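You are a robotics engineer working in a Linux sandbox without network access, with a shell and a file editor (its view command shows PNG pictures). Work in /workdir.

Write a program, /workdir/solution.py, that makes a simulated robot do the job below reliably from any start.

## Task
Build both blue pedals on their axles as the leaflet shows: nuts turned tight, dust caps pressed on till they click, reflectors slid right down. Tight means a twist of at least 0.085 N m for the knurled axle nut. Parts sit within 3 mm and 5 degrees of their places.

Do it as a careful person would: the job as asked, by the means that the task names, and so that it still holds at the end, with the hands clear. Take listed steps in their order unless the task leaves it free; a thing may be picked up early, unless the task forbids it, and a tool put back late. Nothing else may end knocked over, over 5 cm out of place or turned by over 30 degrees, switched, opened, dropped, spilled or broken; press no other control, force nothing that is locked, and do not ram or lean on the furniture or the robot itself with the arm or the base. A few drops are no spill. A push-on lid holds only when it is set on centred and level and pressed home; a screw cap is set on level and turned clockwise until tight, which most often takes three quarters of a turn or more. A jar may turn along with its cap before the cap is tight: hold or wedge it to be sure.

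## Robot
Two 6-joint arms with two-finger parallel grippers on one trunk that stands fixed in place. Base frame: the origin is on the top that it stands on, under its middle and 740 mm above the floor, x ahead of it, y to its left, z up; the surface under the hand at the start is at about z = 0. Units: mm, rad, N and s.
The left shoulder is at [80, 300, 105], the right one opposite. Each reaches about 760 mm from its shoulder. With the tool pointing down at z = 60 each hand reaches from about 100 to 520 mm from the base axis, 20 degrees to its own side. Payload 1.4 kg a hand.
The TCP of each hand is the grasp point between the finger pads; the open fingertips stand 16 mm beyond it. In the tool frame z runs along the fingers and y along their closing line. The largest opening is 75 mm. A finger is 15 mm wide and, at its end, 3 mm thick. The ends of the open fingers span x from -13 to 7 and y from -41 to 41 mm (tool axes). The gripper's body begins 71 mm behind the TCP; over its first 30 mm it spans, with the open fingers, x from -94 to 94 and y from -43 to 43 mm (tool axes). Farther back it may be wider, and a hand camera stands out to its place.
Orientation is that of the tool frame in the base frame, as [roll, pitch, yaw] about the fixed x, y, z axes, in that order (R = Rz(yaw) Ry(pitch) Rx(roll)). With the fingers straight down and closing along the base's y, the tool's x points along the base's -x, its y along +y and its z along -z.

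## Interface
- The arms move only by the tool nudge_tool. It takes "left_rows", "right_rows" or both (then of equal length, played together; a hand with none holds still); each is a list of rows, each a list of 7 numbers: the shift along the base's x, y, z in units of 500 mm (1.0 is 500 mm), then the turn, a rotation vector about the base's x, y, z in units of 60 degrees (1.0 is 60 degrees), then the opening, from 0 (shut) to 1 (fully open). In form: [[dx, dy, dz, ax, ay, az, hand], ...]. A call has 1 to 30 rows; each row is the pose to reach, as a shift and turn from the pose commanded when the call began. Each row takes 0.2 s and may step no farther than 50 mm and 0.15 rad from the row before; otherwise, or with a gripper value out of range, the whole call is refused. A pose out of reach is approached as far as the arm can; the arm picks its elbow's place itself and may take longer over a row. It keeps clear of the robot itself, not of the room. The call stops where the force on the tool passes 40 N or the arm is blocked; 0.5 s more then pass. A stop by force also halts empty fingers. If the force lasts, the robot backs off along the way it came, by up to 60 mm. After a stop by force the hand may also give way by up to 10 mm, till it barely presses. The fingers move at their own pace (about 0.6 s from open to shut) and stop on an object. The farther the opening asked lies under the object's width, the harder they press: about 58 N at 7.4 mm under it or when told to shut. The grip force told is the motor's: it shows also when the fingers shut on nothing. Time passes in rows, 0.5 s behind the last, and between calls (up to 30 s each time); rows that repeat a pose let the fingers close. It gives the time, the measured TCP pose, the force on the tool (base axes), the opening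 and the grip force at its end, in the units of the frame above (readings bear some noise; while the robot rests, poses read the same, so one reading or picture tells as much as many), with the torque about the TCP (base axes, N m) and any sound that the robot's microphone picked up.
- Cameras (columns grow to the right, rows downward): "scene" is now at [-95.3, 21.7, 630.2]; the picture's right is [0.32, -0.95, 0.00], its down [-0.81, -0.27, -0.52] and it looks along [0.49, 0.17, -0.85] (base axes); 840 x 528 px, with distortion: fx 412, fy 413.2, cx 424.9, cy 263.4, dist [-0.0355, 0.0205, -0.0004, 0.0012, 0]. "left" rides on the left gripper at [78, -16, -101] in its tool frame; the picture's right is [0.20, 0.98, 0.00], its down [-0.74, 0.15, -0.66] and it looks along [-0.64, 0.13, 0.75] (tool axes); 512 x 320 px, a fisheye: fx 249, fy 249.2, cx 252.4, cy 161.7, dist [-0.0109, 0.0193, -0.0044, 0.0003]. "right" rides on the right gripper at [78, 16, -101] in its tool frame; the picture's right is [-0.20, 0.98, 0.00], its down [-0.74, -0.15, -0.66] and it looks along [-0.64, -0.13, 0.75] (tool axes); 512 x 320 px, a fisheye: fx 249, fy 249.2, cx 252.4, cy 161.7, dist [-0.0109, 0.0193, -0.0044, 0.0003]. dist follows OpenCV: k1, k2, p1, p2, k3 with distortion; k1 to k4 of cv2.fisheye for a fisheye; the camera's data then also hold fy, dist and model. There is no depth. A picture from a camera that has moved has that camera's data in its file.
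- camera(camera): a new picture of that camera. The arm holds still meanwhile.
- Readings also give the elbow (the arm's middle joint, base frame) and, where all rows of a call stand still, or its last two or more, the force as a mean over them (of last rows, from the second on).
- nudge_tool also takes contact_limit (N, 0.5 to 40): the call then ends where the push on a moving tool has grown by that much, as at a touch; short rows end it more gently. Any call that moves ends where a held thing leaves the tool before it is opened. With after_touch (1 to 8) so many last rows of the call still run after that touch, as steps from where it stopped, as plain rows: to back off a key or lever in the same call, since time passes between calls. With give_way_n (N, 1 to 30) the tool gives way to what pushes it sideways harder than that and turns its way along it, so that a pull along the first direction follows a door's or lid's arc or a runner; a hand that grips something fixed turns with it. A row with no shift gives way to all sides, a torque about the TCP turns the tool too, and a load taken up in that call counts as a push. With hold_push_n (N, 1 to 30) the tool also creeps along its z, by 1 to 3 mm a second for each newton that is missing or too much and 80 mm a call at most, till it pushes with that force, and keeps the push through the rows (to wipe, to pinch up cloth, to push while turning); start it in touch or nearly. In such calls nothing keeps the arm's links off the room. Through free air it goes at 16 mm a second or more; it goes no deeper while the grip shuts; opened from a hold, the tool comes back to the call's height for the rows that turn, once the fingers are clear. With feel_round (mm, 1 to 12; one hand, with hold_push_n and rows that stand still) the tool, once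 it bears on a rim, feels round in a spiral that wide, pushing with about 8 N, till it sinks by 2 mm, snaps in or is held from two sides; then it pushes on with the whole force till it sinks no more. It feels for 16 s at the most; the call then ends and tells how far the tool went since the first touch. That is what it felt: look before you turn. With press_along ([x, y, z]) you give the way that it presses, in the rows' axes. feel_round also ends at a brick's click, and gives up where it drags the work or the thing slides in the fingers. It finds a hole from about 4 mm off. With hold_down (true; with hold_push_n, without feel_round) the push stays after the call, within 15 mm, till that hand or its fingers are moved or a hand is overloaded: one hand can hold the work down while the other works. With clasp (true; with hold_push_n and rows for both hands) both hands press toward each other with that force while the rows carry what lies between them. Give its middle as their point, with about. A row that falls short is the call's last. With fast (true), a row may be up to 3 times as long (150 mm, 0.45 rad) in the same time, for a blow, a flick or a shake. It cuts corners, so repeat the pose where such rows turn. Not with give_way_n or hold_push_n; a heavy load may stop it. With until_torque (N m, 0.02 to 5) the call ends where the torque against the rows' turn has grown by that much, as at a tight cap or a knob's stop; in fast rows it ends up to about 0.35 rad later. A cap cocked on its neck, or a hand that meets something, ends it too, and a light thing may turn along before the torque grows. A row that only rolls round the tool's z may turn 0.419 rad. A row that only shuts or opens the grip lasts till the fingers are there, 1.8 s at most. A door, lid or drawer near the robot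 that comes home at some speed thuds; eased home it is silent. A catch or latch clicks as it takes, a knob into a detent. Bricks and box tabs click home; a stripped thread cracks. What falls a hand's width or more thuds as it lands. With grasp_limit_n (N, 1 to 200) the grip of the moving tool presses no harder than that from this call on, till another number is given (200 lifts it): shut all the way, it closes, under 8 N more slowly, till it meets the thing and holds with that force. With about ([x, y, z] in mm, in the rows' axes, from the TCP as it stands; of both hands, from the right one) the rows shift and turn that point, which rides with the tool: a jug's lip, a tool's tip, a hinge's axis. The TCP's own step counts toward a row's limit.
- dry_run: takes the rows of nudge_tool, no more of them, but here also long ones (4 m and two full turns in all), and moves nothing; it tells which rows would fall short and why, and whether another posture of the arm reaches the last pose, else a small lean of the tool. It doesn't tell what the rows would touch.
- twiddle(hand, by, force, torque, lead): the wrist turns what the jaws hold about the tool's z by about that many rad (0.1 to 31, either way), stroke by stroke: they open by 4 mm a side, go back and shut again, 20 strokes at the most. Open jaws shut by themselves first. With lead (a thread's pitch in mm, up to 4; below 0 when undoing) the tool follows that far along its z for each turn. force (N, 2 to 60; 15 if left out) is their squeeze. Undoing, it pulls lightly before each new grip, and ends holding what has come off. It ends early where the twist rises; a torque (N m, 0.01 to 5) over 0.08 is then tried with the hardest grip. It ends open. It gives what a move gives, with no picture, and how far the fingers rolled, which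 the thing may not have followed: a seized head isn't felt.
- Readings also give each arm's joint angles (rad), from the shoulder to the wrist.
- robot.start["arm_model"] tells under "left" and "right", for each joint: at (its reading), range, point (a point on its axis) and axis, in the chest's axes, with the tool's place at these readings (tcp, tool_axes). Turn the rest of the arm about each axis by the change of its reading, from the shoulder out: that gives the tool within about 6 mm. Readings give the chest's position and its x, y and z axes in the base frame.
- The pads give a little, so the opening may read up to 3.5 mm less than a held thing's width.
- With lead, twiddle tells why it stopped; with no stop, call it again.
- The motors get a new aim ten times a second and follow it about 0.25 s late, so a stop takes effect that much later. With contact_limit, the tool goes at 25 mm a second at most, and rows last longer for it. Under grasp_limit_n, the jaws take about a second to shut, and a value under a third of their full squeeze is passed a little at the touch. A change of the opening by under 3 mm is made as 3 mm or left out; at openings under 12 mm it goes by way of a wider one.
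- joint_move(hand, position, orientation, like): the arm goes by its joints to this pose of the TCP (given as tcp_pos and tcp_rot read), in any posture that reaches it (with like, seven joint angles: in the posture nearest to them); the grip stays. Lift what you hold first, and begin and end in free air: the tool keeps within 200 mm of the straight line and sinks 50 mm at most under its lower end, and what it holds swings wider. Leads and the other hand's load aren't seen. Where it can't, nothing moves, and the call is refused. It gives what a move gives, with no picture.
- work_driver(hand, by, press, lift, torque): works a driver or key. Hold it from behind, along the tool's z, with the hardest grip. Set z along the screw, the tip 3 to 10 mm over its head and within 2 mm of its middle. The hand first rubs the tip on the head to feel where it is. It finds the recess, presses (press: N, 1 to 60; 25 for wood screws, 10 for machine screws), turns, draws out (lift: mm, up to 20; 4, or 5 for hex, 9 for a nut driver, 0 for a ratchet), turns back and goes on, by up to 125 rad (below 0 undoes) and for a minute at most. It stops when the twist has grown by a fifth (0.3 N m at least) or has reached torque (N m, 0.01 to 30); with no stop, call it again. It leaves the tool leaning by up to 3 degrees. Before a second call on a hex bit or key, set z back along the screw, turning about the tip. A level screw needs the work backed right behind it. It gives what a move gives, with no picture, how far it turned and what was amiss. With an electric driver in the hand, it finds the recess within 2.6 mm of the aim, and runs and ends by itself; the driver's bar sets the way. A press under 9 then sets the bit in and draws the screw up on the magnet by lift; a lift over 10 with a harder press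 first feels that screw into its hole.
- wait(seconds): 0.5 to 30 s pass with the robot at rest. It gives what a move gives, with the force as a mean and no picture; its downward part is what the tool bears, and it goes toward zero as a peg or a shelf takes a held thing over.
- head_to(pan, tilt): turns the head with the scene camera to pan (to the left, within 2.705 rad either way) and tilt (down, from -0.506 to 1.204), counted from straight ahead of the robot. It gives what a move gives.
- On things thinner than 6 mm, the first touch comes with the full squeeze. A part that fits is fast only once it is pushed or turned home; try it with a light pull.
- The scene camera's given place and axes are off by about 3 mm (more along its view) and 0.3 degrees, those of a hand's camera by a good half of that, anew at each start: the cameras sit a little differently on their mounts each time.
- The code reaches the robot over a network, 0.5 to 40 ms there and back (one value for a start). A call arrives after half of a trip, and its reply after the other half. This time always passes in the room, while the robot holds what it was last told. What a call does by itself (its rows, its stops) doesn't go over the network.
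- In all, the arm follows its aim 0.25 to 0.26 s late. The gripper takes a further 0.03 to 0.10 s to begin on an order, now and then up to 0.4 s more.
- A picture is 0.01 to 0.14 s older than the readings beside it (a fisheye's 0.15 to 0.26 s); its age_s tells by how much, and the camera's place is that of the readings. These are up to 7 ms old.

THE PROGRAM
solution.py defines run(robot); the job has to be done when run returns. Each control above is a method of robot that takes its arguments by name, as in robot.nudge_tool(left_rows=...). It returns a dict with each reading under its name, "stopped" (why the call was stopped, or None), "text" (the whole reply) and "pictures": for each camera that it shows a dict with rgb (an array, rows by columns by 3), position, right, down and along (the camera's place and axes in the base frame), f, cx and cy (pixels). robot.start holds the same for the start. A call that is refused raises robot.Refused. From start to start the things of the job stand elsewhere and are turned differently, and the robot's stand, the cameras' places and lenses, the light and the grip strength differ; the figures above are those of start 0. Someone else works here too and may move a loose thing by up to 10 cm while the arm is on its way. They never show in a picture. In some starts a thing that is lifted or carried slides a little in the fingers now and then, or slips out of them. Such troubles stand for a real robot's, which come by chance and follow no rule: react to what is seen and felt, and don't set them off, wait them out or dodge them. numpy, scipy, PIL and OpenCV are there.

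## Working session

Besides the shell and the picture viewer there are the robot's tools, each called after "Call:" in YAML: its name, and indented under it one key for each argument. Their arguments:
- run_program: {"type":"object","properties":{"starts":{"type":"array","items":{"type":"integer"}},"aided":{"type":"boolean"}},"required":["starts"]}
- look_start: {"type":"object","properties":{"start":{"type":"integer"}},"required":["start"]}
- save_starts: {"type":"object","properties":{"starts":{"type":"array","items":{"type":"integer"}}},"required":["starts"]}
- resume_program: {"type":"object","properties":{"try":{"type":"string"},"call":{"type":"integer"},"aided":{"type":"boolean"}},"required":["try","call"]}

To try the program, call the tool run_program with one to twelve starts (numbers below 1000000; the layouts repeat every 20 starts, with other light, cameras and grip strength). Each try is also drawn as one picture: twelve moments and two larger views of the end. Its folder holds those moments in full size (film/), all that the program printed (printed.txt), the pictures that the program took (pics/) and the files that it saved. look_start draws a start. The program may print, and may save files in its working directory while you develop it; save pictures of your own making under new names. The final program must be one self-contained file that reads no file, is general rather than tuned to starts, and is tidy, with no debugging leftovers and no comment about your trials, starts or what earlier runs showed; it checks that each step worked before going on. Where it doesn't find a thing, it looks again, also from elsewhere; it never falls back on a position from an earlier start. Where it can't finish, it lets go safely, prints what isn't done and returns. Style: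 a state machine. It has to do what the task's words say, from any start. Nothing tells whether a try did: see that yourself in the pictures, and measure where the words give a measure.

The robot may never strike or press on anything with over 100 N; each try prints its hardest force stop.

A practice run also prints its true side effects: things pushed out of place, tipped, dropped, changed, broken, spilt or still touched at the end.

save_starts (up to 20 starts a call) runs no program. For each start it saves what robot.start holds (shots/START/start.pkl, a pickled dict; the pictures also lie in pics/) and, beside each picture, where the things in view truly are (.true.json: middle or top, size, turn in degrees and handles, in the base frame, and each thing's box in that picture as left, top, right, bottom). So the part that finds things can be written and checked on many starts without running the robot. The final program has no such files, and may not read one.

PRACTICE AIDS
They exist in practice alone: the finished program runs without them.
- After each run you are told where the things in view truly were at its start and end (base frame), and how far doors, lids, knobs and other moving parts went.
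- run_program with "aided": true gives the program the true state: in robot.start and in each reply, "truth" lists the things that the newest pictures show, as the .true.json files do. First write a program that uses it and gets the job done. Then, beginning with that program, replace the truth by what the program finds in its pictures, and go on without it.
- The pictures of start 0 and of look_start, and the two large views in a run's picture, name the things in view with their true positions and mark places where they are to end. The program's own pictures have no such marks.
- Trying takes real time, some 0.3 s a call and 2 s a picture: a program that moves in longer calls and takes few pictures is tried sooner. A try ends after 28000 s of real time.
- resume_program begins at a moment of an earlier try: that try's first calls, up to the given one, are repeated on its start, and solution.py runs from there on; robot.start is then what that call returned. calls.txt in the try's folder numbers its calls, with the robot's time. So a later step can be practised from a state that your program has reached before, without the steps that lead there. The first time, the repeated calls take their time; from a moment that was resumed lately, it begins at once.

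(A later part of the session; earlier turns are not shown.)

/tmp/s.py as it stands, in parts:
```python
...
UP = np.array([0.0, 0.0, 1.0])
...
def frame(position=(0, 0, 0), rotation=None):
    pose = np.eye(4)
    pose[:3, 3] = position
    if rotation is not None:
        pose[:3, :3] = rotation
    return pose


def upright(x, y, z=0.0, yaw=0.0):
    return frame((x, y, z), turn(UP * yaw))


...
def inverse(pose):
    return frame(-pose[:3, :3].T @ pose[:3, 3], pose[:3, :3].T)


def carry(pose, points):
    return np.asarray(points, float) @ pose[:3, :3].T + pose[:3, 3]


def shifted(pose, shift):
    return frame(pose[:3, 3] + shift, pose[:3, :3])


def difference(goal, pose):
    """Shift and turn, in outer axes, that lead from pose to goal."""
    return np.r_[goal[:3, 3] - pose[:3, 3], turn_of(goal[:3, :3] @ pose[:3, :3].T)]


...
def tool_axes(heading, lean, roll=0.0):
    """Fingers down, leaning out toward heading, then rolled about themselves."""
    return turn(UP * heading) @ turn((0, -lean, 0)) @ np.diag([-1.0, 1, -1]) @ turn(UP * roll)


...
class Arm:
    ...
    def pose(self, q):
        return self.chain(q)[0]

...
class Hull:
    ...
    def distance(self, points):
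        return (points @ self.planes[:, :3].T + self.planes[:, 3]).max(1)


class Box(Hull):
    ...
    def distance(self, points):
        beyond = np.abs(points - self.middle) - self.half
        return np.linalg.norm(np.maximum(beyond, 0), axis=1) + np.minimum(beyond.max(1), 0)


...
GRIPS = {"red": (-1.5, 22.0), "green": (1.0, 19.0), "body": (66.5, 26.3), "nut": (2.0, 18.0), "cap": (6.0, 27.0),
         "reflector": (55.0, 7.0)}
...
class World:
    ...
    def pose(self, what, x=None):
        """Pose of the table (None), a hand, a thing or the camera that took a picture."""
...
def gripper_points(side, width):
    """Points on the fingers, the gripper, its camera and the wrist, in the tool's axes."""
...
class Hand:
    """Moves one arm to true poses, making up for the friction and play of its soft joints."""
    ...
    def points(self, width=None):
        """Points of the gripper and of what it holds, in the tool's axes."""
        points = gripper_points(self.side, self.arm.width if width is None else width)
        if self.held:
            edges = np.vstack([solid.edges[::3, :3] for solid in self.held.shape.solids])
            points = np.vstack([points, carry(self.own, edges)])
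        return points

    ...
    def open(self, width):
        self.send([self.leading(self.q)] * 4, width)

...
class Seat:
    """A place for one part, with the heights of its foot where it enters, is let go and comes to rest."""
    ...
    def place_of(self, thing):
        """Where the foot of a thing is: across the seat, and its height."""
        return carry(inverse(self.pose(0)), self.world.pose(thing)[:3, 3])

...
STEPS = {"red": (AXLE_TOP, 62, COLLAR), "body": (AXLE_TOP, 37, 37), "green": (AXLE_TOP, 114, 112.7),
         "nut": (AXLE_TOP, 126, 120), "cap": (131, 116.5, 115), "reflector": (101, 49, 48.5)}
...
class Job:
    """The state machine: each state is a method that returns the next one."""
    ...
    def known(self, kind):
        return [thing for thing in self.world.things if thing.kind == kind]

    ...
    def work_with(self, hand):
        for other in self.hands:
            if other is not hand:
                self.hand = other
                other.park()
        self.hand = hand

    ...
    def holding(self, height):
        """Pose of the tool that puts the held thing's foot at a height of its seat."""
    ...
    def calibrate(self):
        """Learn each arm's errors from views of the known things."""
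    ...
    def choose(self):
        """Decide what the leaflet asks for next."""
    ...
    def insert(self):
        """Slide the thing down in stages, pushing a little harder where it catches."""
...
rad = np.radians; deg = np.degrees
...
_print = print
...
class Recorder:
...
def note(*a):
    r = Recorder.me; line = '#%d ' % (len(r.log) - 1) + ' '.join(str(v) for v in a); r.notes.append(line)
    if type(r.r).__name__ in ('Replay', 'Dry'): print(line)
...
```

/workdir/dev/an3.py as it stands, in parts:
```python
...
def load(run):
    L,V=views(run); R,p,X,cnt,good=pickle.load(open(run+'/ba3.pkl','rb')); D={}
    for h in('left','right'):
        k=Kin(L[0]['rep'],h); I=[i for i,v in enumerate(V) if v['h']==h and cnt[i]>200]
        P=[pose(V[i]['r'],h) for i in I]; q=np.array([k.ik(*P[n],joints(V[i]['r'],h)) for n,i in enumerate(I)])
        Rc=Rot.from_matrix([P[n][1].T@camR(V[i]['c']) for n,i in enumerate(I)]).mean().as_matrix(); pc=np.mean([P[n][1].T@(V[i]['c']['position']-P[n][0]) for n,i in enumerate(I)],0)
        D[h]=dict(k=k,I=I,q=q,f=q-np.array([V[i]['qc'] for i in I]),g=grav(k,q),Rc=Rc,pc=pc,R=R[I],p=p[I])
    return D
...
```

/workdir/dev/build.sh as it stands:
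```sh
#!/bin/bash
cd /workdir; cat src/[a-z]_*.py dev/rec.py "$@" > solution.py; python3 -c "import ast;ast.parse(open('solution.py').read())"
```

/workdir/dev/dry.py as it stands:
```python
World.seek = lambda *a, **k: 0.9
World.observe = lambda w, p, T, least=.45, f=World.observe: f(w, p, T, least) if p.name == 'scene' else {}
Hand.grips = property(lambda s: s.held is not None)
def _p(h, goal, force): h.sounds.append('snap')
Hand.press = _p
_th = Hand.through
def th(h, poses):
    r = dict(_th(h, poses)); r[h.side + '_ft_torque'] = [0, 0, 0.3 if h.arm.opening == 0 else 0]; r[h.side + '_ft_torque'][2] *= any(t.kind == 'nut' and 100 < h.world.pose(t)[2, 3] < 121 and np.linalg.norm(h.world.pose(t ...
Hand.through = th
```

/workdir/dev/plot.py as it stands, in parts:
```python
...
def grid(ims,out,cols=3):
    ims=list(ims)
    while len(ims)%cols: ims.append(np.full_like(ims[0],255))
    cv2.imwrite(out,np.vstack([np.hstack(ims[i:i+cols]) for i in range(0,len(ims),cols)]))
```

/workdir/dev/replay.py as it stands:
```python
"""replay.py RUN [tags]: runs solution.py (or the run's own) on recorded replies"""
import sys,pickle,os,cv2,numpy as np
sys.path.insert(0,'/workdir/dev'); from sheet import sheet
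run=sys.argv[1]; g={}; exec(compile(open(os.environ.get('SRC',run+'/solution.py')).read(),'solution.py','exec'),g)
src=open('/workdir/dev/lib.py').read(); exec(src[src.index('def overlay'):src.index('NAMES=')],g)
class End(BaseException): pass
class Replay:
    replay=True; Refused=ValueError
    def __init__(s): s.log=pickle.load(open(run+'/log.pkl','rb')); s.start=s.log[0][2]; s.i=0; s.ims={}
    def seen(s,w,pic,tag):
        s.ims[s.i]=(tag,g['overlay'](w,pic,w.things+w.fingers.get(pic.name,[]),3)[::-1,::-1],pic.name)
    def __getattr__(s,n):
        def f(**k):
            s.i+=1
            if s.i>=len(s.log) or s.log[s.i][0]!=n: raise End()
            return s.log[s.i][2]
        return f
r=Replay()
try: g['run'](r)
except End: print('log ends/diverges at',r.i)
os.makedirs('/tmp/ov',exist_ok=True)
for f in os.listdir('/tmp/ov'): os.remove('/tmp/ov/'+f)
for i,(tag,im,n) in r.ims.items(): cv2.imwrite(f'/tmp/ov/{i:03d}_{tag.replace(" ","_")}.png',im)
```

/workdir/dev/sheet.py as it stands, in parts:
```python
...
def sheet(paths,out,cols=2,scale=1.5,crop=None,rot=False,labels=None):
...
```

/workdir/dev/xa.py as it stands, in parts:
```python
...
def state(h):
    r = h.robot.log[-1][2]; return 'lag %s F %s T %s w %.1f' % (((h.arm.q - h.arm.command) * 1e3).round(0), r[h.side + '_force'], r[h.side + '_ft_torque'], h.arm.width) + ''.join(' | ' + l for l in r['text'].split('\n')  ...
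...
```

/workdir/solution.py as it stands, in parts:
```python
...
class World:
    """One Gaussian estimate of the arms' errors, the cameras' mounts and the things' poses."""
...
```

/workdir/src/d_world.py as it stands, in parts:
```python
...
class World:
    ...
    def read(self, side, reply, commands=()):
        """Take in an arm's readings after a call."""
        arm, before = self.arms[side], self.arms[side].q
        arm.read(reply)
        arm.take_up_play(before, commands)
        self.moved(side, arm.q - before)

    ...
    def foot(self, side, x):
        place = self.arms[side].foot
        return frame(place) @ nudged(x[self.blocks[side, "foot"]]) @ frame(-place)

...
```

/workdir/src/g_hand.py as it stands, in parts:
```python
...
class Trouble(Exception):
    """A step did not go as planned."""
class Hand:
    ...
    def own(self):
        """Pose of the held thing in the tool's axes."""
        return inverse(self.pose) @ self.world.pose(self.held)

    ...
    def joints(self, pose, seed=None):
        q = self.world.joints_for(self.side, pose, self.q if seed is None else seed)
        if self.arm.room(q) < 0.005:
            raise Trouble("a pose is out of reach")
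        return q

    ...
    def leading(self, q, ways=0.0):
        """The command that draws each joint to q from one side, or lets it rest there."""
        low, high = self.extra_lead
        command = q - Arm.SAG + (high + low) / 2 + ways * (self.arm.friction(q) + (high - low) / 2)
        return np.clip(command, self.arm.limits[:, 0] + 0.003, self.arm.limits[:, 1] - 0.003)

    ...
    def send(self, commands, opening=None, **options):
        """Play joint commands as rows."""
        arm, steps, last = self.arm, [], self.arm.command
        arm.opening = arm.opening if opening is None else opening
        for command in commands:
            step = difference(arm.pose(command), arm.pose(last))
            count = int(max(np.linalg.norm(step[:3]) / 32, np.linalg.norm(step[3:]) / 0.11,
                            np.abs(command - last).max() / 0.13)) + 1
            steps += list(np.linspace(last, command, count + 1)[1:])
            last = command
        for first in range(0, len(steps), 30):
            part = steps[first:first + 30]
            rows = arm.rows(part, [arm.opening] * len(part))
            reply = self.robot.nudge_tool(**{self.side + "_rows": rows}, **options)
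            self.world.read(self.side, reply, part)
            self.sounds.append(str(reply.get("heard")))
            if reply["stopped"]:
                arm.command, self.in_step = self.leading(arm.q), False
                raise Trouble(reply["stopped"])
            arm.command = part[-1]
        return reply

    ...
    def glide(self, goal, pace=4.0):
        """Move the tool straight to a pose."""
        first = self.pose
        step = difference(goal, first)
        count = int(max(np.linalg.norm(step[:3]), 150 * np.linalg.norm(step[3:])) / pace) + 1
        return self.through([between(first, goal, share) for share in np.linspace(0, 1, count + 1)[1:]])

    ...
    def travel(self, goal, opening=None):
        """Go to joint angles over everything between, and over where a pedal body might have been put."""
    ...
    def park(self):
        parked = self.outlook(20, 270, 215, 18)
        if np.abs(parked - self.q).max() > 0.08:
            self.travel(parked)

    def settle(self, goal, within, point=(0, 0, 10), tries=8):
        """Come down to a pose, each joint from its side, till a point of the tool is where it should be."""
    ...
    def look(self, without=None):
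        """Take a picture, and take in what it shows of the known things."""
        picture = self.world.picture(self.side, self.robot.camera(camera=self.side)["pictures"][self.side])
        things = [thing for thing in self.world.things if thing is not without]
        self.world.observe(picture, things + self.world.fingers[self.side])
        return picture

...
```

View /workdir/runs/018_start0/film.png

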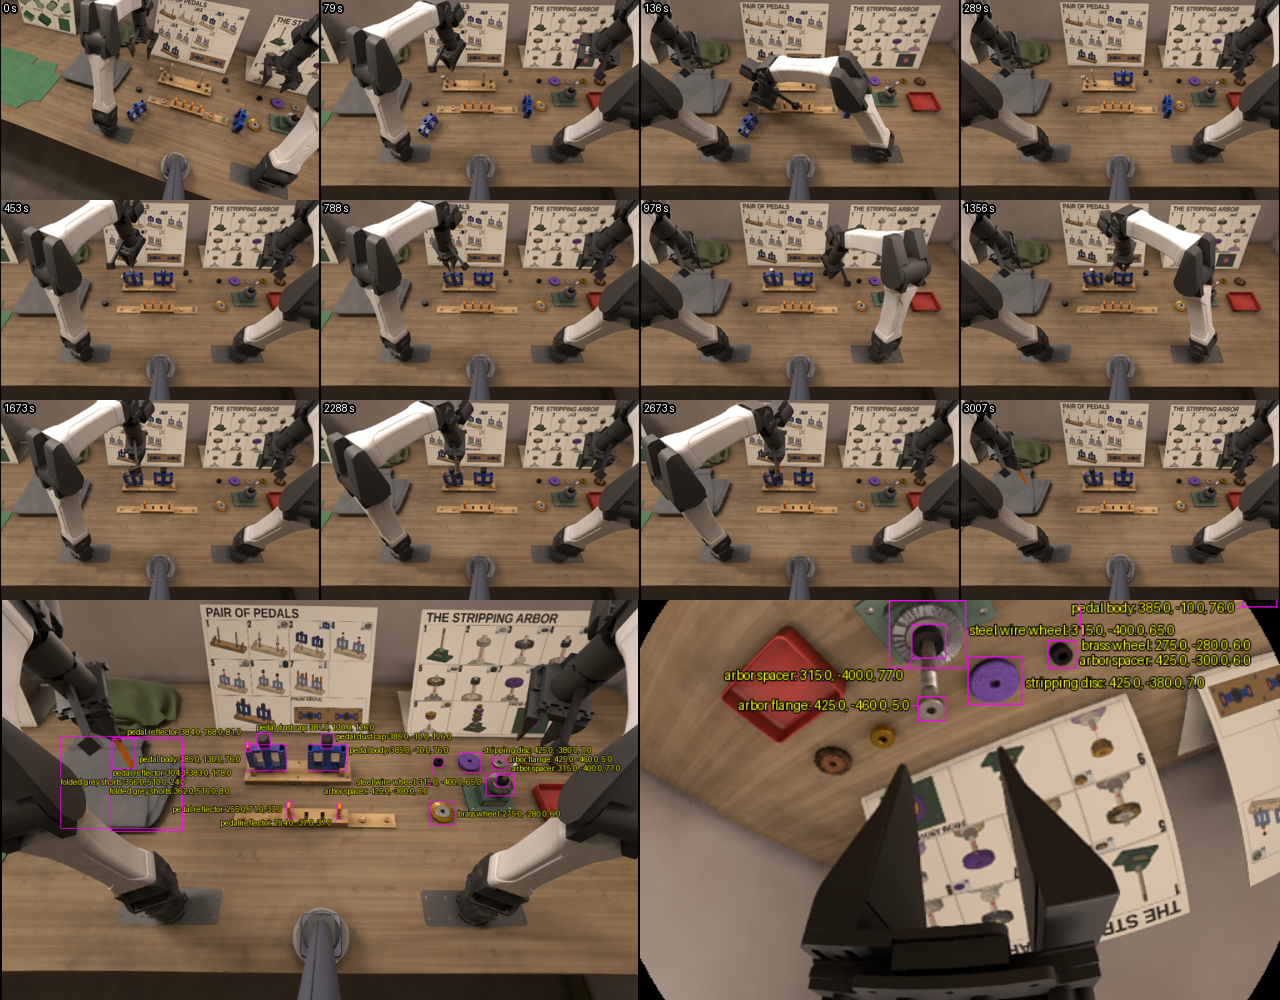

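```bash
cd /workdir; export OMP_NUM_THREADS=1 OPENBLAS_NUM_THREADS=1; cp runs/018_start3/solution.py /tmp/s.py; cat >> /tmp/s.py <<'E'
_snd=Hand.send
def snd(h,commands,*a,**k):
    r=_snd(h,commands,*a,**k); i=len(Recorder.me.log)-1
    if 236<i<262: _print('S',i,h.side,'cmd-q',((h.arm.command-h.arm.q)*1000).round(0),'lead',(h.extra_lead*1000).round(0).tolist(),'tcp',h.pose[:3,3], 'F',r[h.side+'_force'],r[h.side+'_ft_torque'])
    if i==242:
        P=carry(h.pose,h.points())
        for t in h.world.things:
            d=t.shape.distance(carry(inverse(h.world.pose(t)),P)); _print('D',t.kind,h.world.pose(t)[:3,3],round(d.min(),1),h.points()[d.argmin()])
    if i>262: raise SystemExit
    return r
Hand.send=snd
E
SRC=/tmp/s.py timeout 300 python3 dev/replay.py runs/018_start3 2>&1 | grep -E "^[SD] " | cut -c1-250
```

```text
S 237 left cmd-q [  6.  19.  16. -27.  15.  16.] lead [[-4.0, -0.0, 0.0, 7.0, -3.0, -2.0], [3.0, -3.0, -10.0, 1.0, 5.0, 3.0]] tcp [314.   44.4  55.2] F [0.3, 0.6, 2.4] [0.02, 0.1, -0.1]
S 239 left cmd-q [ 11.  24.  11. -19.  24.  17.] lead [[-4.0, -0.0, 0.0, 5.0, -3.0, -2.0], [3.0, -3.0, -8.0, 1.0, 5.0, 3.0]] tcp [315.   44.4  35.5] F [1.0, 0.3, 1.7] [0.02, 0.08, -0.09]
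S 240 left cmd-q [  9.  19.  14. -26.  18.  14.] lead [[-4.0, -0.0, 0.0, 5.0, -3.0, -2.0], [3.0, -2.0, -7.0, 1.0, 6.0, 3.0]] tcp [314.   44.8  33.8] F [0.4, 0.8, 1.8] [0.03, 0.12, -0.09]
S 242 left cmd-q [ -0.  21.  25. -30.  -4.   0.] lead [[-4.0, -0.0, 0.0, 3.0, -3.0, -2.0], [4.0, -2.0, -6.0, 1.0, 5.0, 3.0]] tcp [316.8  43.4  23.9] F [-0.9, 0.3, 5.7] [-0.19, -0.47, 0.04]
D body [382.4 -11.9  36.9] 5.6 [-74.   12.5 -61. ]
D body [383.4 127.7  36.7] 17.3 [-48.2  46.  -61. ]
D jig [382.8  57.8   0. ] 11.8 [-13.6  21.    5.2]
D rack [223.8  60.1   0. ] 54.5 [ 92. -20. -88.]
D red [383.  127.8  34.1] 63.7 [-15.7  42.3 -48. ]
D red [382.7 -12.3  33.9] 50.5 [-36.1 -16.3 -25. ]
D green [382.5 -12.  111.8] 25.3 [-74.  -12.5 -61. ]
D green [383.2 127.9 112.5] 51.3 [-39.6  46.  -75. ]
D reflector [218.    6.5   5. ] 43.3 [ 12. -46. -61.]
D reflector [221.9  42.2   5. ] 26.0 [ 66. -28. -88.]
D reflector [225.7  78.1   5. ] 13.4 [ 83.3 -12.  -88. ]
D reflector [229.4 113.8   5. ] 18.5 [ 92.  -4. -88.]
D cap [ 275.5 -176.3   -0. ] 173.6 [-50.  -42.3 -48. ]
D cap [316.5 264.4   0. ] 163.7 [ 12.  46. -61.]
D nut [315.3  43.9   0. ] 7.4 [  7.  -16.3  16. ]
D nut [ 440.1 -136.1    0. ] 173.1 [-74. -46. -61.]
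S 243 left cmd-q [ -1.  -3.  24. -27. -22.   0.] lead [[-4.0, -0.0, 0.0, 3.0, -3.0, -2.0], [4.0, -2.0, -6.0, 1.0, 5.0, 3.0]] tcp [316.7  43.   23.6] F [2.6, -0.9, 4.0] [-0.15, -0.21, 0.08]
S 244 left cmd-q [ 1. -3. -6.  1. -4.  0.] lead [[-4.0, -0.0, 0.0, 3.0, -3.0, -2.0], [4.0, -2.0, -6.0, 1.0, 5.0, 3.0]] tcp [317.2  43.5  23.8] F [0.5, -0.1, 1.1] [-0.11, -0.08, 0.06]
S 245 left cmd-q [  1. -29. -19.  18.  -0.   2.] lead [[-4.0, -0.0, 0.0, 3.0, -3.0, -2.0], [4.0, -2.0, -6.0, 1.0, 5.0, 3.0]] tcp [317.   43.4  41.9] F [0.2, -0.1, -3.5] [-0.05, -0.07, -0.02]
S 246 left cmd-q [ -3. -17.  16.  22. -15. -12.] lead [[-4.0, -0.0, 0.0, 3.0, -3.0, -2.0], [4.0, -2.0, -6.0, 1.0, 5.0, 3.0]] tcp [311.7 390.8 215.7] F [3.6, 0.3, 3.3] [0.08, -0.08, 0.08]
S 250 left cmd-q [  4.  23.   9. -21.  18.  15.] lead [[-3.0, -0.0, 0.0, 3.0, -3.0, -2.0], [4.0, -2.0, -5.0, 0.0, 5.0, 3.0]] tcp [312.2  44.3  53.5] F [0.8, 0.7, 2.1] [0.03, 0.1, -0.07]
S 252 left cmd-q [  8.  23.  14. -23.  19.  17.] lead [[-3.0, -0.0, 0.0, 3.0, -3.0, -2.0], [4.0, -2.0, -5.0, 0.0, 5.0, 3.0]] tcp [314.   44.2  34.8] F [-0.6, 0.7, 2.1] [0.04, 0.1, -0.06]
S 253 left cmd-q [  6.  21.   8. -16.  19.  15.] lead [[-3.0, -0.0, 0.0, 2.0, -3.0, -2.0], [3.0, -1.0, -4.0, 0.0, 6.0, 3.0]] tcp [313.3  43.7  32.5] F [-0.5, 1.6, 1.7] [-0.02, 0.08, -0.06]
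S 254 left cmd-q [ 10.  16.  13. -23.  20.  17.] lead [[-3.0, -0.0, 0.0, 3.0, -3.0, -2.0], [3.0, -1.0, -5.0, 0.0, 5.0, 3.0]] tcp [313.9  45.4  31.8] F [-0.1, 1.6, 2.1] [0.0, 0.08, -0.08]
S 256 left cmd-q [  7.  20.  16. -25.  15.  10.] lead [[-3.0, -0.0, 0.0, 2.0, -3.0, -2.0], [3.0, -2.0, -4.0, 0.0, 6.0, 4.0]] tcp [314.   44.3  20.8] F [0.3, 0.8, 2.2] [0.02, 0.08, -0.05]
S 257 left cmd-q [  0.  -4.  16. -26. -19. -19.] lead [[-3.0, -0.0, 0.0, 2.0, -3.0, -2.0], [3.0, -2.0, -4.0, 0.0, 6.0, 4.0]] tcp [313.9  44.3  20.9] F [1.1, -1.6, 1.3] [-0.04, 0.02, 0.13]
S 258 left cmd-q [ 11.  -3. -10.  -8.  -7.  -4.] lead [[-3.0, -0.0, 0.0, 2.0, -3.0, -2.0], [3.0, -2.0, -4.0, 0.0, 6.0, 4.0]] tcp [314.3  49.2  19.7] F [-0.7, 1.3, 0.0] [0.02, -0.02, 0.04]
S 260 left cmd-q [  4. -31. -18.  17.  -2.  -0.] lead [[-3.0, -0.0, 0.0, 2.0, -3.0, -2.0], [3.0, -2.0, -4.0, 0.0, 6.0, 4.0]] tcp [315.8  51.4  39.5] F [0.0, 0.0, -3.8] [-0.06, -0.07, -0.01]
```

```bash
cd /workdir; export OMP_NUM_THREADS=1 OPENBLAS_NUM_THREADS=1; cp runs/018_start1/solution.py /tmp/s.py; cat >> /tmp/s.py <<'E'
_snd=Hand.send
def snd(h,commands,*a,**k):
    r=_snd(h,commands,*a,**k); i=len(Recorder.me.log)-1
    if i in (202,215,228):
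        P=carry(h.pose,h.points())
        for t in h.world.things:
            d=t.shape.distance(carry(inverse(h.world.pose(t)),P))
            if d.min()<30: _print('D',i,t.kind,h.world.pose(t)[:3,3],round(d.min(),1),h.points()[d.argmin()])
        _print('D tip in tool', carry(inverse(h.pose),(383,-12.6,128)), carry(inverse(h.pose),(383,-12.6,115)))
    if i>230: raise SystemExit
    return r
Hand.send=snd
E
SRC=/tmp/s.py timeout 300 python3 dev/replay.py runs/018_start1 2>&1 | grep -E "^[SD] " | cut -c1-250
```

```text
D 202 body [382.9 -12.7  36.9] 8.0 [-74. -46. -61.]
D 202 jig [383.2  57.5   0. ] 16.6 [-74. -46. -61.]
D 202 rack [280.7 129.6   0. ] 11.2 [ 7.  16.6 16. ]
D 202 green [297.9 -34.6  13. ] 7.0 [  5.9 -16.6  16. ]
D tip in tool [-95.8 -52.1 -64. ] [-91.6 -52.1 -51.7]
D 215 body [382.9 -12.7  36.9] 8.3 [-74. -46. -61.]
D 215 jig [383.2  57.6   0. ] 16.8 [-74. -46. -61.]
D 215 rack [280.7 129.6   0. ] 11.3 [ 7.  16.6 16. ]
D 215 green [297.9 -34.6  13. ] 6.7 [ 5.9 16.6 16. ]
D tip in tool [-95.9 -51.8 -63.7] [-91.7 -51.8 -51.3]
D 228 body [382.9 -12.6  36.9] 9.0 [-74. -46. -61.]
D 228 jig [383.2  57.6   0. ] 17.8 [-74. -46. -61.]
D 228 rack [280.7 129.7   0. ] 11.3 [ 7.  16.6 16. ]
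D 228 green [297.9 -34.5  13. ] 7.0 [ 5.9 16.6 16. ]
D tip in tool [-97.1 -52.  -64.1] [-93.  -52.  -51.7]
```

```bash
cd /workdir; cat > dev/crops.py <<'E'
"""crops.py "run:call,call;run:call" crop cols scale : raw hand pictures, turned upright"""
import sys,pickle,numpy as np,cv2
sys.path.insert(0,'/workdir/dev'); from sheet import sheet
ims=[];lab=[]
for part in sys.argv[1].split(';'):
    run,ids=part.split(':'); L=pickle.load(open(f'/workdir/runs/{run}/log.pkl','rb'))
    for i in ids.split(','):
        n,k,r=L[int(i)]; im=r['pictures'][k['camera']]['rgb'][:,:,::-1]
        if k['camera']!='scene': im=im[::-1,::-1]
        ims.append((255*(np.asarray(im)/255.)**.75).astype(np.uint8)); lab.append(run[:3]+'/'+run[9:]+' '+i)
sheet(ims,'/workdir/v/a.png',int(sys.argv[3]),float(sys.argv[4]),crop=eval(sys.argv[2]),labels=lab)
E
python3 dev/crops.py "018_start0:250,252,254,260,385,387,389,396;018_start1:286,288,290,299;018_start3:259,261,263,270" "(220,130,300,210)" 4 4
```

```text
(no output)
```

View /workdir/v/a.png

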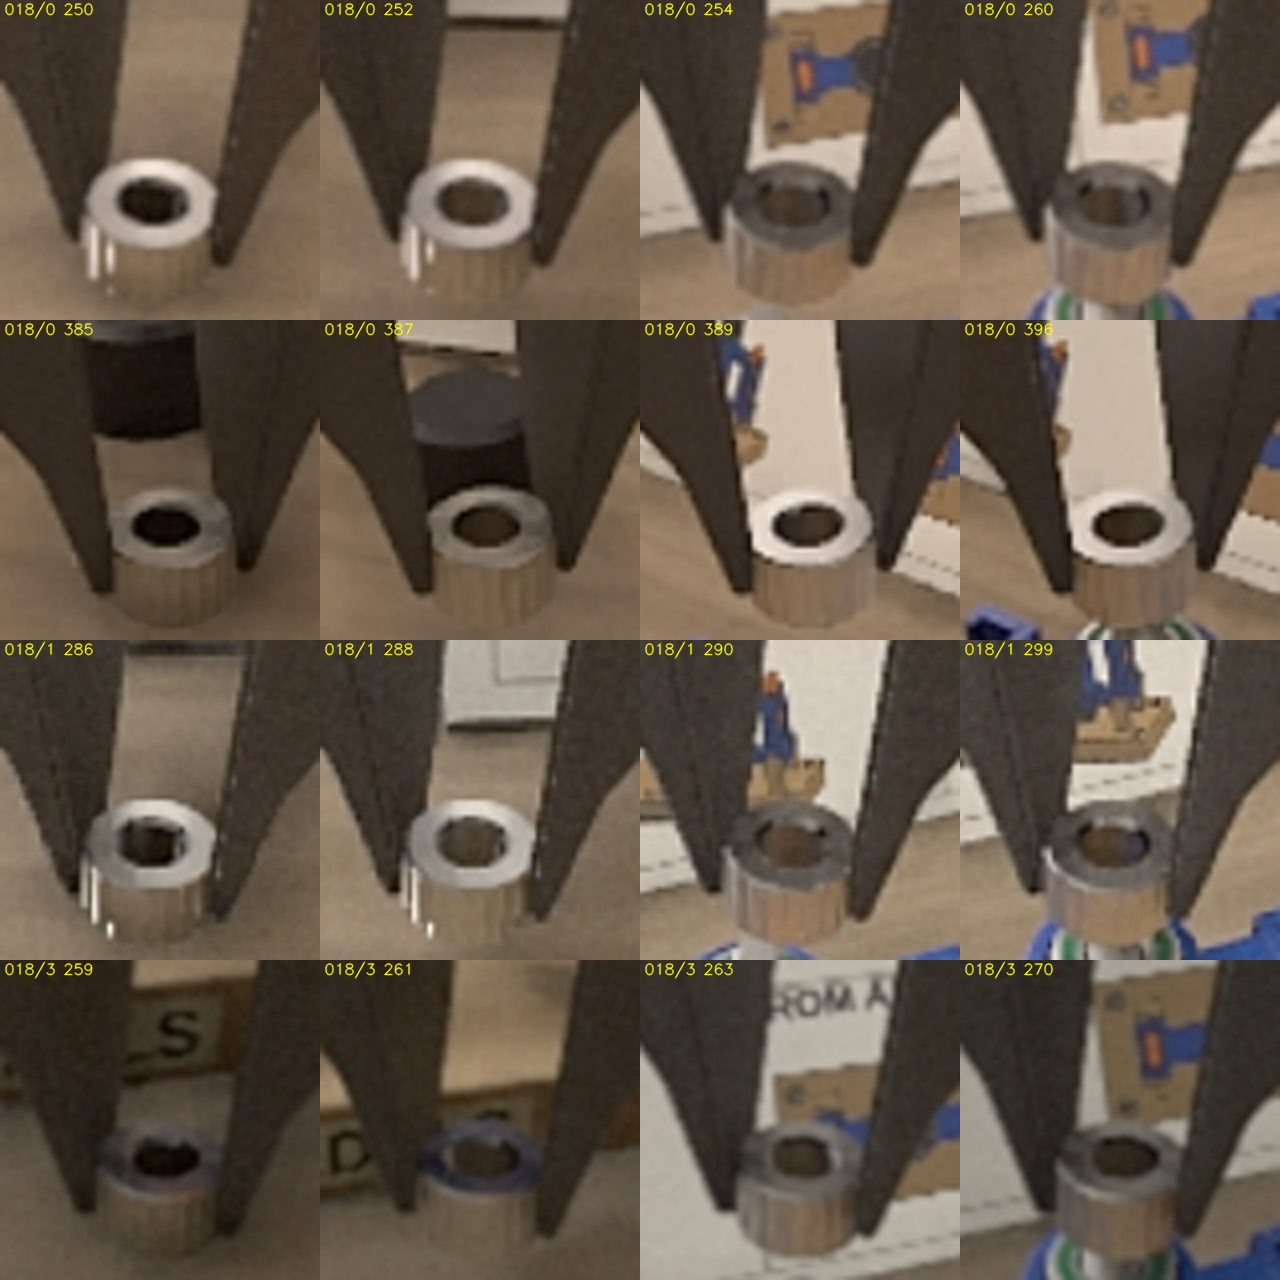

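```bash
cd /workdir; cat > dev/y1.py <<'E'
import os
GRIPS['reflector'] = (30.0, 7.0); STEPS['reflector'] = (101, 74, 48.5)
def until(job, state, name):
    while state.__name__ != name: state = state()
    return state
def probe(job, grid, opening):
    h = job.hands[0]; w = job.world; job.work_with(h); jig = job.known('jig')[0]
    tip = max((carry(w.pose(jig), (x, 0, 128)) for x in (-70, 70)), key=lambda p: p[1]); R = tool_axes(0, 0)
    at = lambda x, y, z: frame(tip - R @ (x, y, z), R)
    fing = gripper_points('left', opening); fing = fing[fing[:, 2] > -30]
    h.travel(h.joints(at(*grid[0], 45)), opening); h.look(); h.glide(at(*grid[0], -40), 8); last = grid[0]
    for x, y in grid:
        if abs(y - last[1]) > 60 and -60 < x < 16:
            h.glide(at(*last, 40), 10); h.glide(at(x, y, 40), 10)
        h.glide(at(x, y, -42), 8); last = (x, y); out = 'free'
        for z in range(-60, -112, -10):
            if min(t.shape.distance(carry(inverse(w.pose(t)) @ at(x, y, z), fing)).min() for t in w.things) < 3 or carry(at(x, y, z), fing)[:, 2].min() < 4: out = 'limit'; break
            h.glide(at(x, y, z))
            if carry(inverse(h.pose), tip)[2] - z > 4: out = 'HIT'; break
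        note('PROBE', x, y, out, carry(inverse(h.pose), tip))
        h.glide(at(x, y, -42), 10)
    h.glide(at(*last, 45), 10)
def snake(xs, ys): return [(x, y) for i, x in enumerate(xs) for y in (ys if i % 2 == 0 else ys[::-1])]
def pecks(job, offs, depth):
    h = job.hand; seat = job.move.seat; foot = h.own[:3, 3]
    for i, (a, b) in enumerate(offs):
        at = lambda z: shifted(job.holding(z), seat.pose(0)[:3, :3] @ (a, b, 0))
        h.settle(at(seat.entry + 4), 0.35, foot)
        if i % 3 == 0: h.look(h.held)
        p0 = seat.place_of(h.held); h.glide(at(seat.entry + 1), 2); p1 = seat.place_of(h.held); h.glide(at(seat.entry - depth), 2); p2 = seat.place_of(h.held)
        note('PECK', a, b, p0, p1, p2); h.glide(at(seat.entry + 5), 3)
def dry(job):
    for h in job.hands: h.park()
    h = job.hands[1]; a = h.arm; out = []
    def line(poses, tag):
        o = a.pose(a.command); sc = np.r_[[500.0] * 3, [np.radians(60)] * 3]
        poses = [frame((330, -200, 200), tool_axes(0, 0.3)), shifted(poses[0], UP * 100)] + poses
        r = job.robot.dry_run(right_rows=[(difference(p, o) / sc).tolist() + [0.45] for p in poses]); out.append((tag, poses, r['text']))
    for lean, roll, way, z in product((12, 24, 36), (-90, -45, 0, 45, 90), (10, 60), (22, 85)):
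        line([frame(carry(upright(*a.foot[:2], 0, rad(way)), (r, 0, z)), tool_axes(rad(way + roll), rad(lean))) for r in np.linspace(300, 111, 28)], ('own', lean, roll, way, z))
    for lean, roll, y in product((12, 30), (-80, -40, 0, 40, 80), (-100, 0, 100, 220)):
        P = [np.array((x, y, 30.)) for x in np.linspace(260, 71, 28)]
        line([frame(p, tool_axes(np.arctan2(*(p - a.foot)[1::-1]) + rad(roll), rad(lean))) for p in P], ('pole', lean, roll, y))
    for lean, z in product((18, 36), (30, 150)):
        for x in (200, 300, 380):
            P = [np.array((x, y, z)) for y in np.linspace(60, 330, 28)]
            line([frame(p, tool_axes(np.arctan2(*(p - a.foot)[1::-1]), rad(lean))) for p in P], ('other', lean, z, x))
    pickle.dump(out, open('dry.pkl', 'wb'))
def main(robot):
    n = int(os.getcwd().split('start')[-1]) if 'start' in os.getcwd() else int(os.environ['N']); job = Job(robot); until(job, job.unfold, 'choose'); job.calibrate(); job.choose.__func__.__name__
    if n == 0: probe(job, snake((-66, -78, -88, -98, -108), (-62, -50, -38, -14, 10, 38, 50, 62)), 33)
    if n == 20: probe(job, snake((22, 36, 52, 68, 84, 98), (-50, -34, -16, 2, 20, 42)), 33)
    if n == 40:
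        dry(job)
        for op in (14, 44): probe(job, snake((-60, -35, -10, 8), (50, 60, 70)) + snake((8, -10, -35, -60), (-50, -60, -70)), op)
    if n in (60, 61, 62):
        job.steps = ['red', 'body', 'reflector']; jig = job.known('jig')[0]; side = 1 if n != 62 else -1
        x = max((-70, 70), key=lambda x: side * carry(job.world.pose(jig), (x, 0, 0))[1])
        for k in ('red', 'body'): job.seats[k] = [Seat(job.world, k, jig, upright(x, 0), STEPS[k])]
        st = job.choose
        while not (st.__name__ == 'insert' and job.move.thing.kind == 'reflector'): st = st()
        note('SEAT', job.move.seat.pose(0)[:2, :], job.hand.pose[:2, :])
        pecks(job, [(0, b) for b in np.arange(-2.4, 2.5, .4)] + [(a, 0) for a in np.arange(-1.6, 1.7, .4)] + [(a, b) for a in (-.6, .6) for b in (-1, 0, 1)], 6)
    if n == 80:
        job.steps = ['nut']; st = until(job, job.choose, 'insert'); note('SEAT', job.move.seat.pose(0)[:2, :], job.hand.pose[:2, :])
        pecks(job, [(0, b) for b in np.arange(-2.5, 2.6, .5)] + [(a, 0) for a in np.arange(-2.5, 2.6, .5)], 9)
E
export OMP_NUM_THREADS=1 OPENBLAS_NUM_THREADS=1
python3 - <<'E'
s=open('/workdir/src/g_hand.py').read()
s=s.replace("""            if reply["stopped"]:
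                arm.command, self.in_step = self.leading(arm.q), False
                raise Trouble(reply["stopped"])
""","""            if reply["stopped"] or "out of reach" in reply["text"]:
                arm.command, self.in_step = self.leading(arm.q), False
                raise Trouble(reply["stopped"] or "the arm fell short")
""")
open('/workdir/src/g_hand.py','w').write(s)
E
dev/build.sh dev/dry.py dev/y1.py; for n in 0 20 40 60 80; do N=$n timeout 200 python3 dev/sim.py 0 2>&1 | tail -3 | cut -c1-200; done
```

```text
  File "solution.py", line 992, in joints
    raise Trouble("a pose is out of reach")
Trouble: a pose is out of reach
  File "solution.py", line 992, in joints
    raise Trouble("a pose is out of reach")
Trouble: a pose is out of reach
  File "solution.py", line 992, in joints
    raise Trouble("a pose is out of reach")
Trouble: a pose is out of reach
#200 PECK 0.6 1 [  0.6   1.  105. ] [  0.6   1.  101.4] [ 0.6  1.  95. ]
#201    glide to z 153.1 miss [-0. -0.  0.] F [-0.2, 0.6, -1.1] w 20.0
dry run ok
#129 PECK 2.5 0 [  2.5   0.  132. ] [  2.5  -0.  129. ] [  2.6  -0.  119. ]
#130    glide to z 152.1 miss [-0. -0.  0.] F [-0.2, 0.6, -1.1] w 20.0
dry run ok
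```

```bash
cd /workdir; export OMP_NUM_THREADS=1 OPENBLAS_NUM_THREADS=1; sed -i 's/R = tool_axes(0, 0)$/R = tool_axes(0, rad(8))/; s/at(\*grid\[0\], 45)/at(*grid[0], 28)/; s/at(\*last, 40)/at(*last, 28)/; s/at(x, y, 40)/at(x, y, 28)/; s/at(\*last, 45)/at(*last, 28)/' dev/y1.py; dev/build.sh dev/dry.py dev/y1.py; for n in 0 20 40; do N=$n timeout 200 python3 dev/sim.py 0 2>&1 | grep -v glide | tail -4 | cut -c1-200; done
```

```text
#251 PROBE -108 38 limit [-107.9   37.9  -89.9]
#257 PROBE -108 50 limit [-107.9   49.9  -89.9]
#263 PROBE -108 62 limit [-107.9   61.9  -89.9]
dry run ok
                ~~~~~~~~~~~^^^^^^^^^^^^^^^^
  File "solution.py", line 992, in joints
    raise Trouble("a pose is out of reach")
Trouble: a pose is out of reach
#370 PROBE -60 -70 limit [-60.  -70.1 -79.9]
#375 PROBE -60 -60 limit [-60.  -60.1 -79.9]
#381 PROBE -60 -50 limit [-60.1 -49.6 -89.9]
dry run ok
```

```bash
cd /workdir; export OMP_NUM_THREADS=1 OPENBLAS_NUM_THREADS=1; python3 - <<'E'
s=open('dev/y1.py').read()
s=s.replace("h.travel(h.joints(at(*grid[0], 28)), opening)","h.travel(h.joints(at(*grid[0], 28 if grid[0][0] < 20 else 8)), opening)")
s=s.replace("    h.glide(at(*last, 28), 10)\ndef snake","    h.glide(at(*last, 28 if last[0] < 20 else -30), 10)\ndef snake")
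s=s.replace("snake((22, 36, 52","snake((24, 36, 52")
open('dev/y1.py','w').write(s)
E
dev/build.sh dev/dry.py dev/y1.py; for n in 20 40; do N=$n timeout 200 python3 dev/sim.py 0 2>&1 | grep -v glide | tail -9 | cut -c1-200; done; dev/build.sh dev/y1.py
```

```text
  File "solution.py", line 1739, in th
    r = dict(_th(h, poses)); r[h.side + '_ft_torque'] = [0, 0, 0.3 if h.arm.opening == 0 else 0]; r[h.side + '_ft_torque'][2] *= any(t.kind == 'nut' and 100 < h.world.pose(t)[2, 3] < 121 and np.linalg
             ~~~^^^^^^^^^^
  File "solution.py", line 1072, in through
    path.append(self.joints(pose, path[-1]))
                ~~~~~~~~~~~^^^^^^^^^^^^^^^^
  File "solution.py", line 992, in joints
    raise Trouble("a pose is out of reach")
Trouble: a pose is out of reach
#351 PROBE -10 -60 limit [-10.  -60.  -69.9]
#356 PROBE -10 -50 limit [-10.  -50.1 -79.9]
#361 PROBE -35 -50 limit [-35.  -50.1 -79.9]
#363 PROBE -35 -60 limit [-35. -60. -42.]
#365 PROBE -35 -70 limit [-35. -70. -42.]
#370 PROBE -60 -70 limit [-60.  -70.1 -79.9]
#375 PROBE -60 -60 limit [-60.  -60.1 -79.9]
#381 PROBE -60 -50 limit [-60.1 -49.6 -89.9]
dry run ok
```

```bash
cd /workdir; export OMP_NUM_THREADS=1 OPENBLAS_NUM_THREADS=1; sed -i 's/R = tool_axes(0, rad(8))$/R = tool_axes(0, rad(16 if grid[0][0] > 20 else 8))/' dev/y1.py
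dev/build.sh dev/dry.py dev/y1.py; for n in 20; do N=$n timeout 200 python3 dev/sim.py 0 2>&1 | grep -v glide | tail -5 | cut -c1-200; done; dev/build.sh dev/y1.py; grep -c "World.seek = lambda" solution.py
```

```text
#286 PROBE 98 2 free [  98.     2.2 -110. ]
#294 PROBE 98 -16 free [  97.8  -15.2 -109.9]
#302 PROBE 98 -34 free [  97.8  -33.3 -109.9]
#310 PROBE 98 -50 free [  97.8  -49.3 -109.9]
dry run ok
0
```

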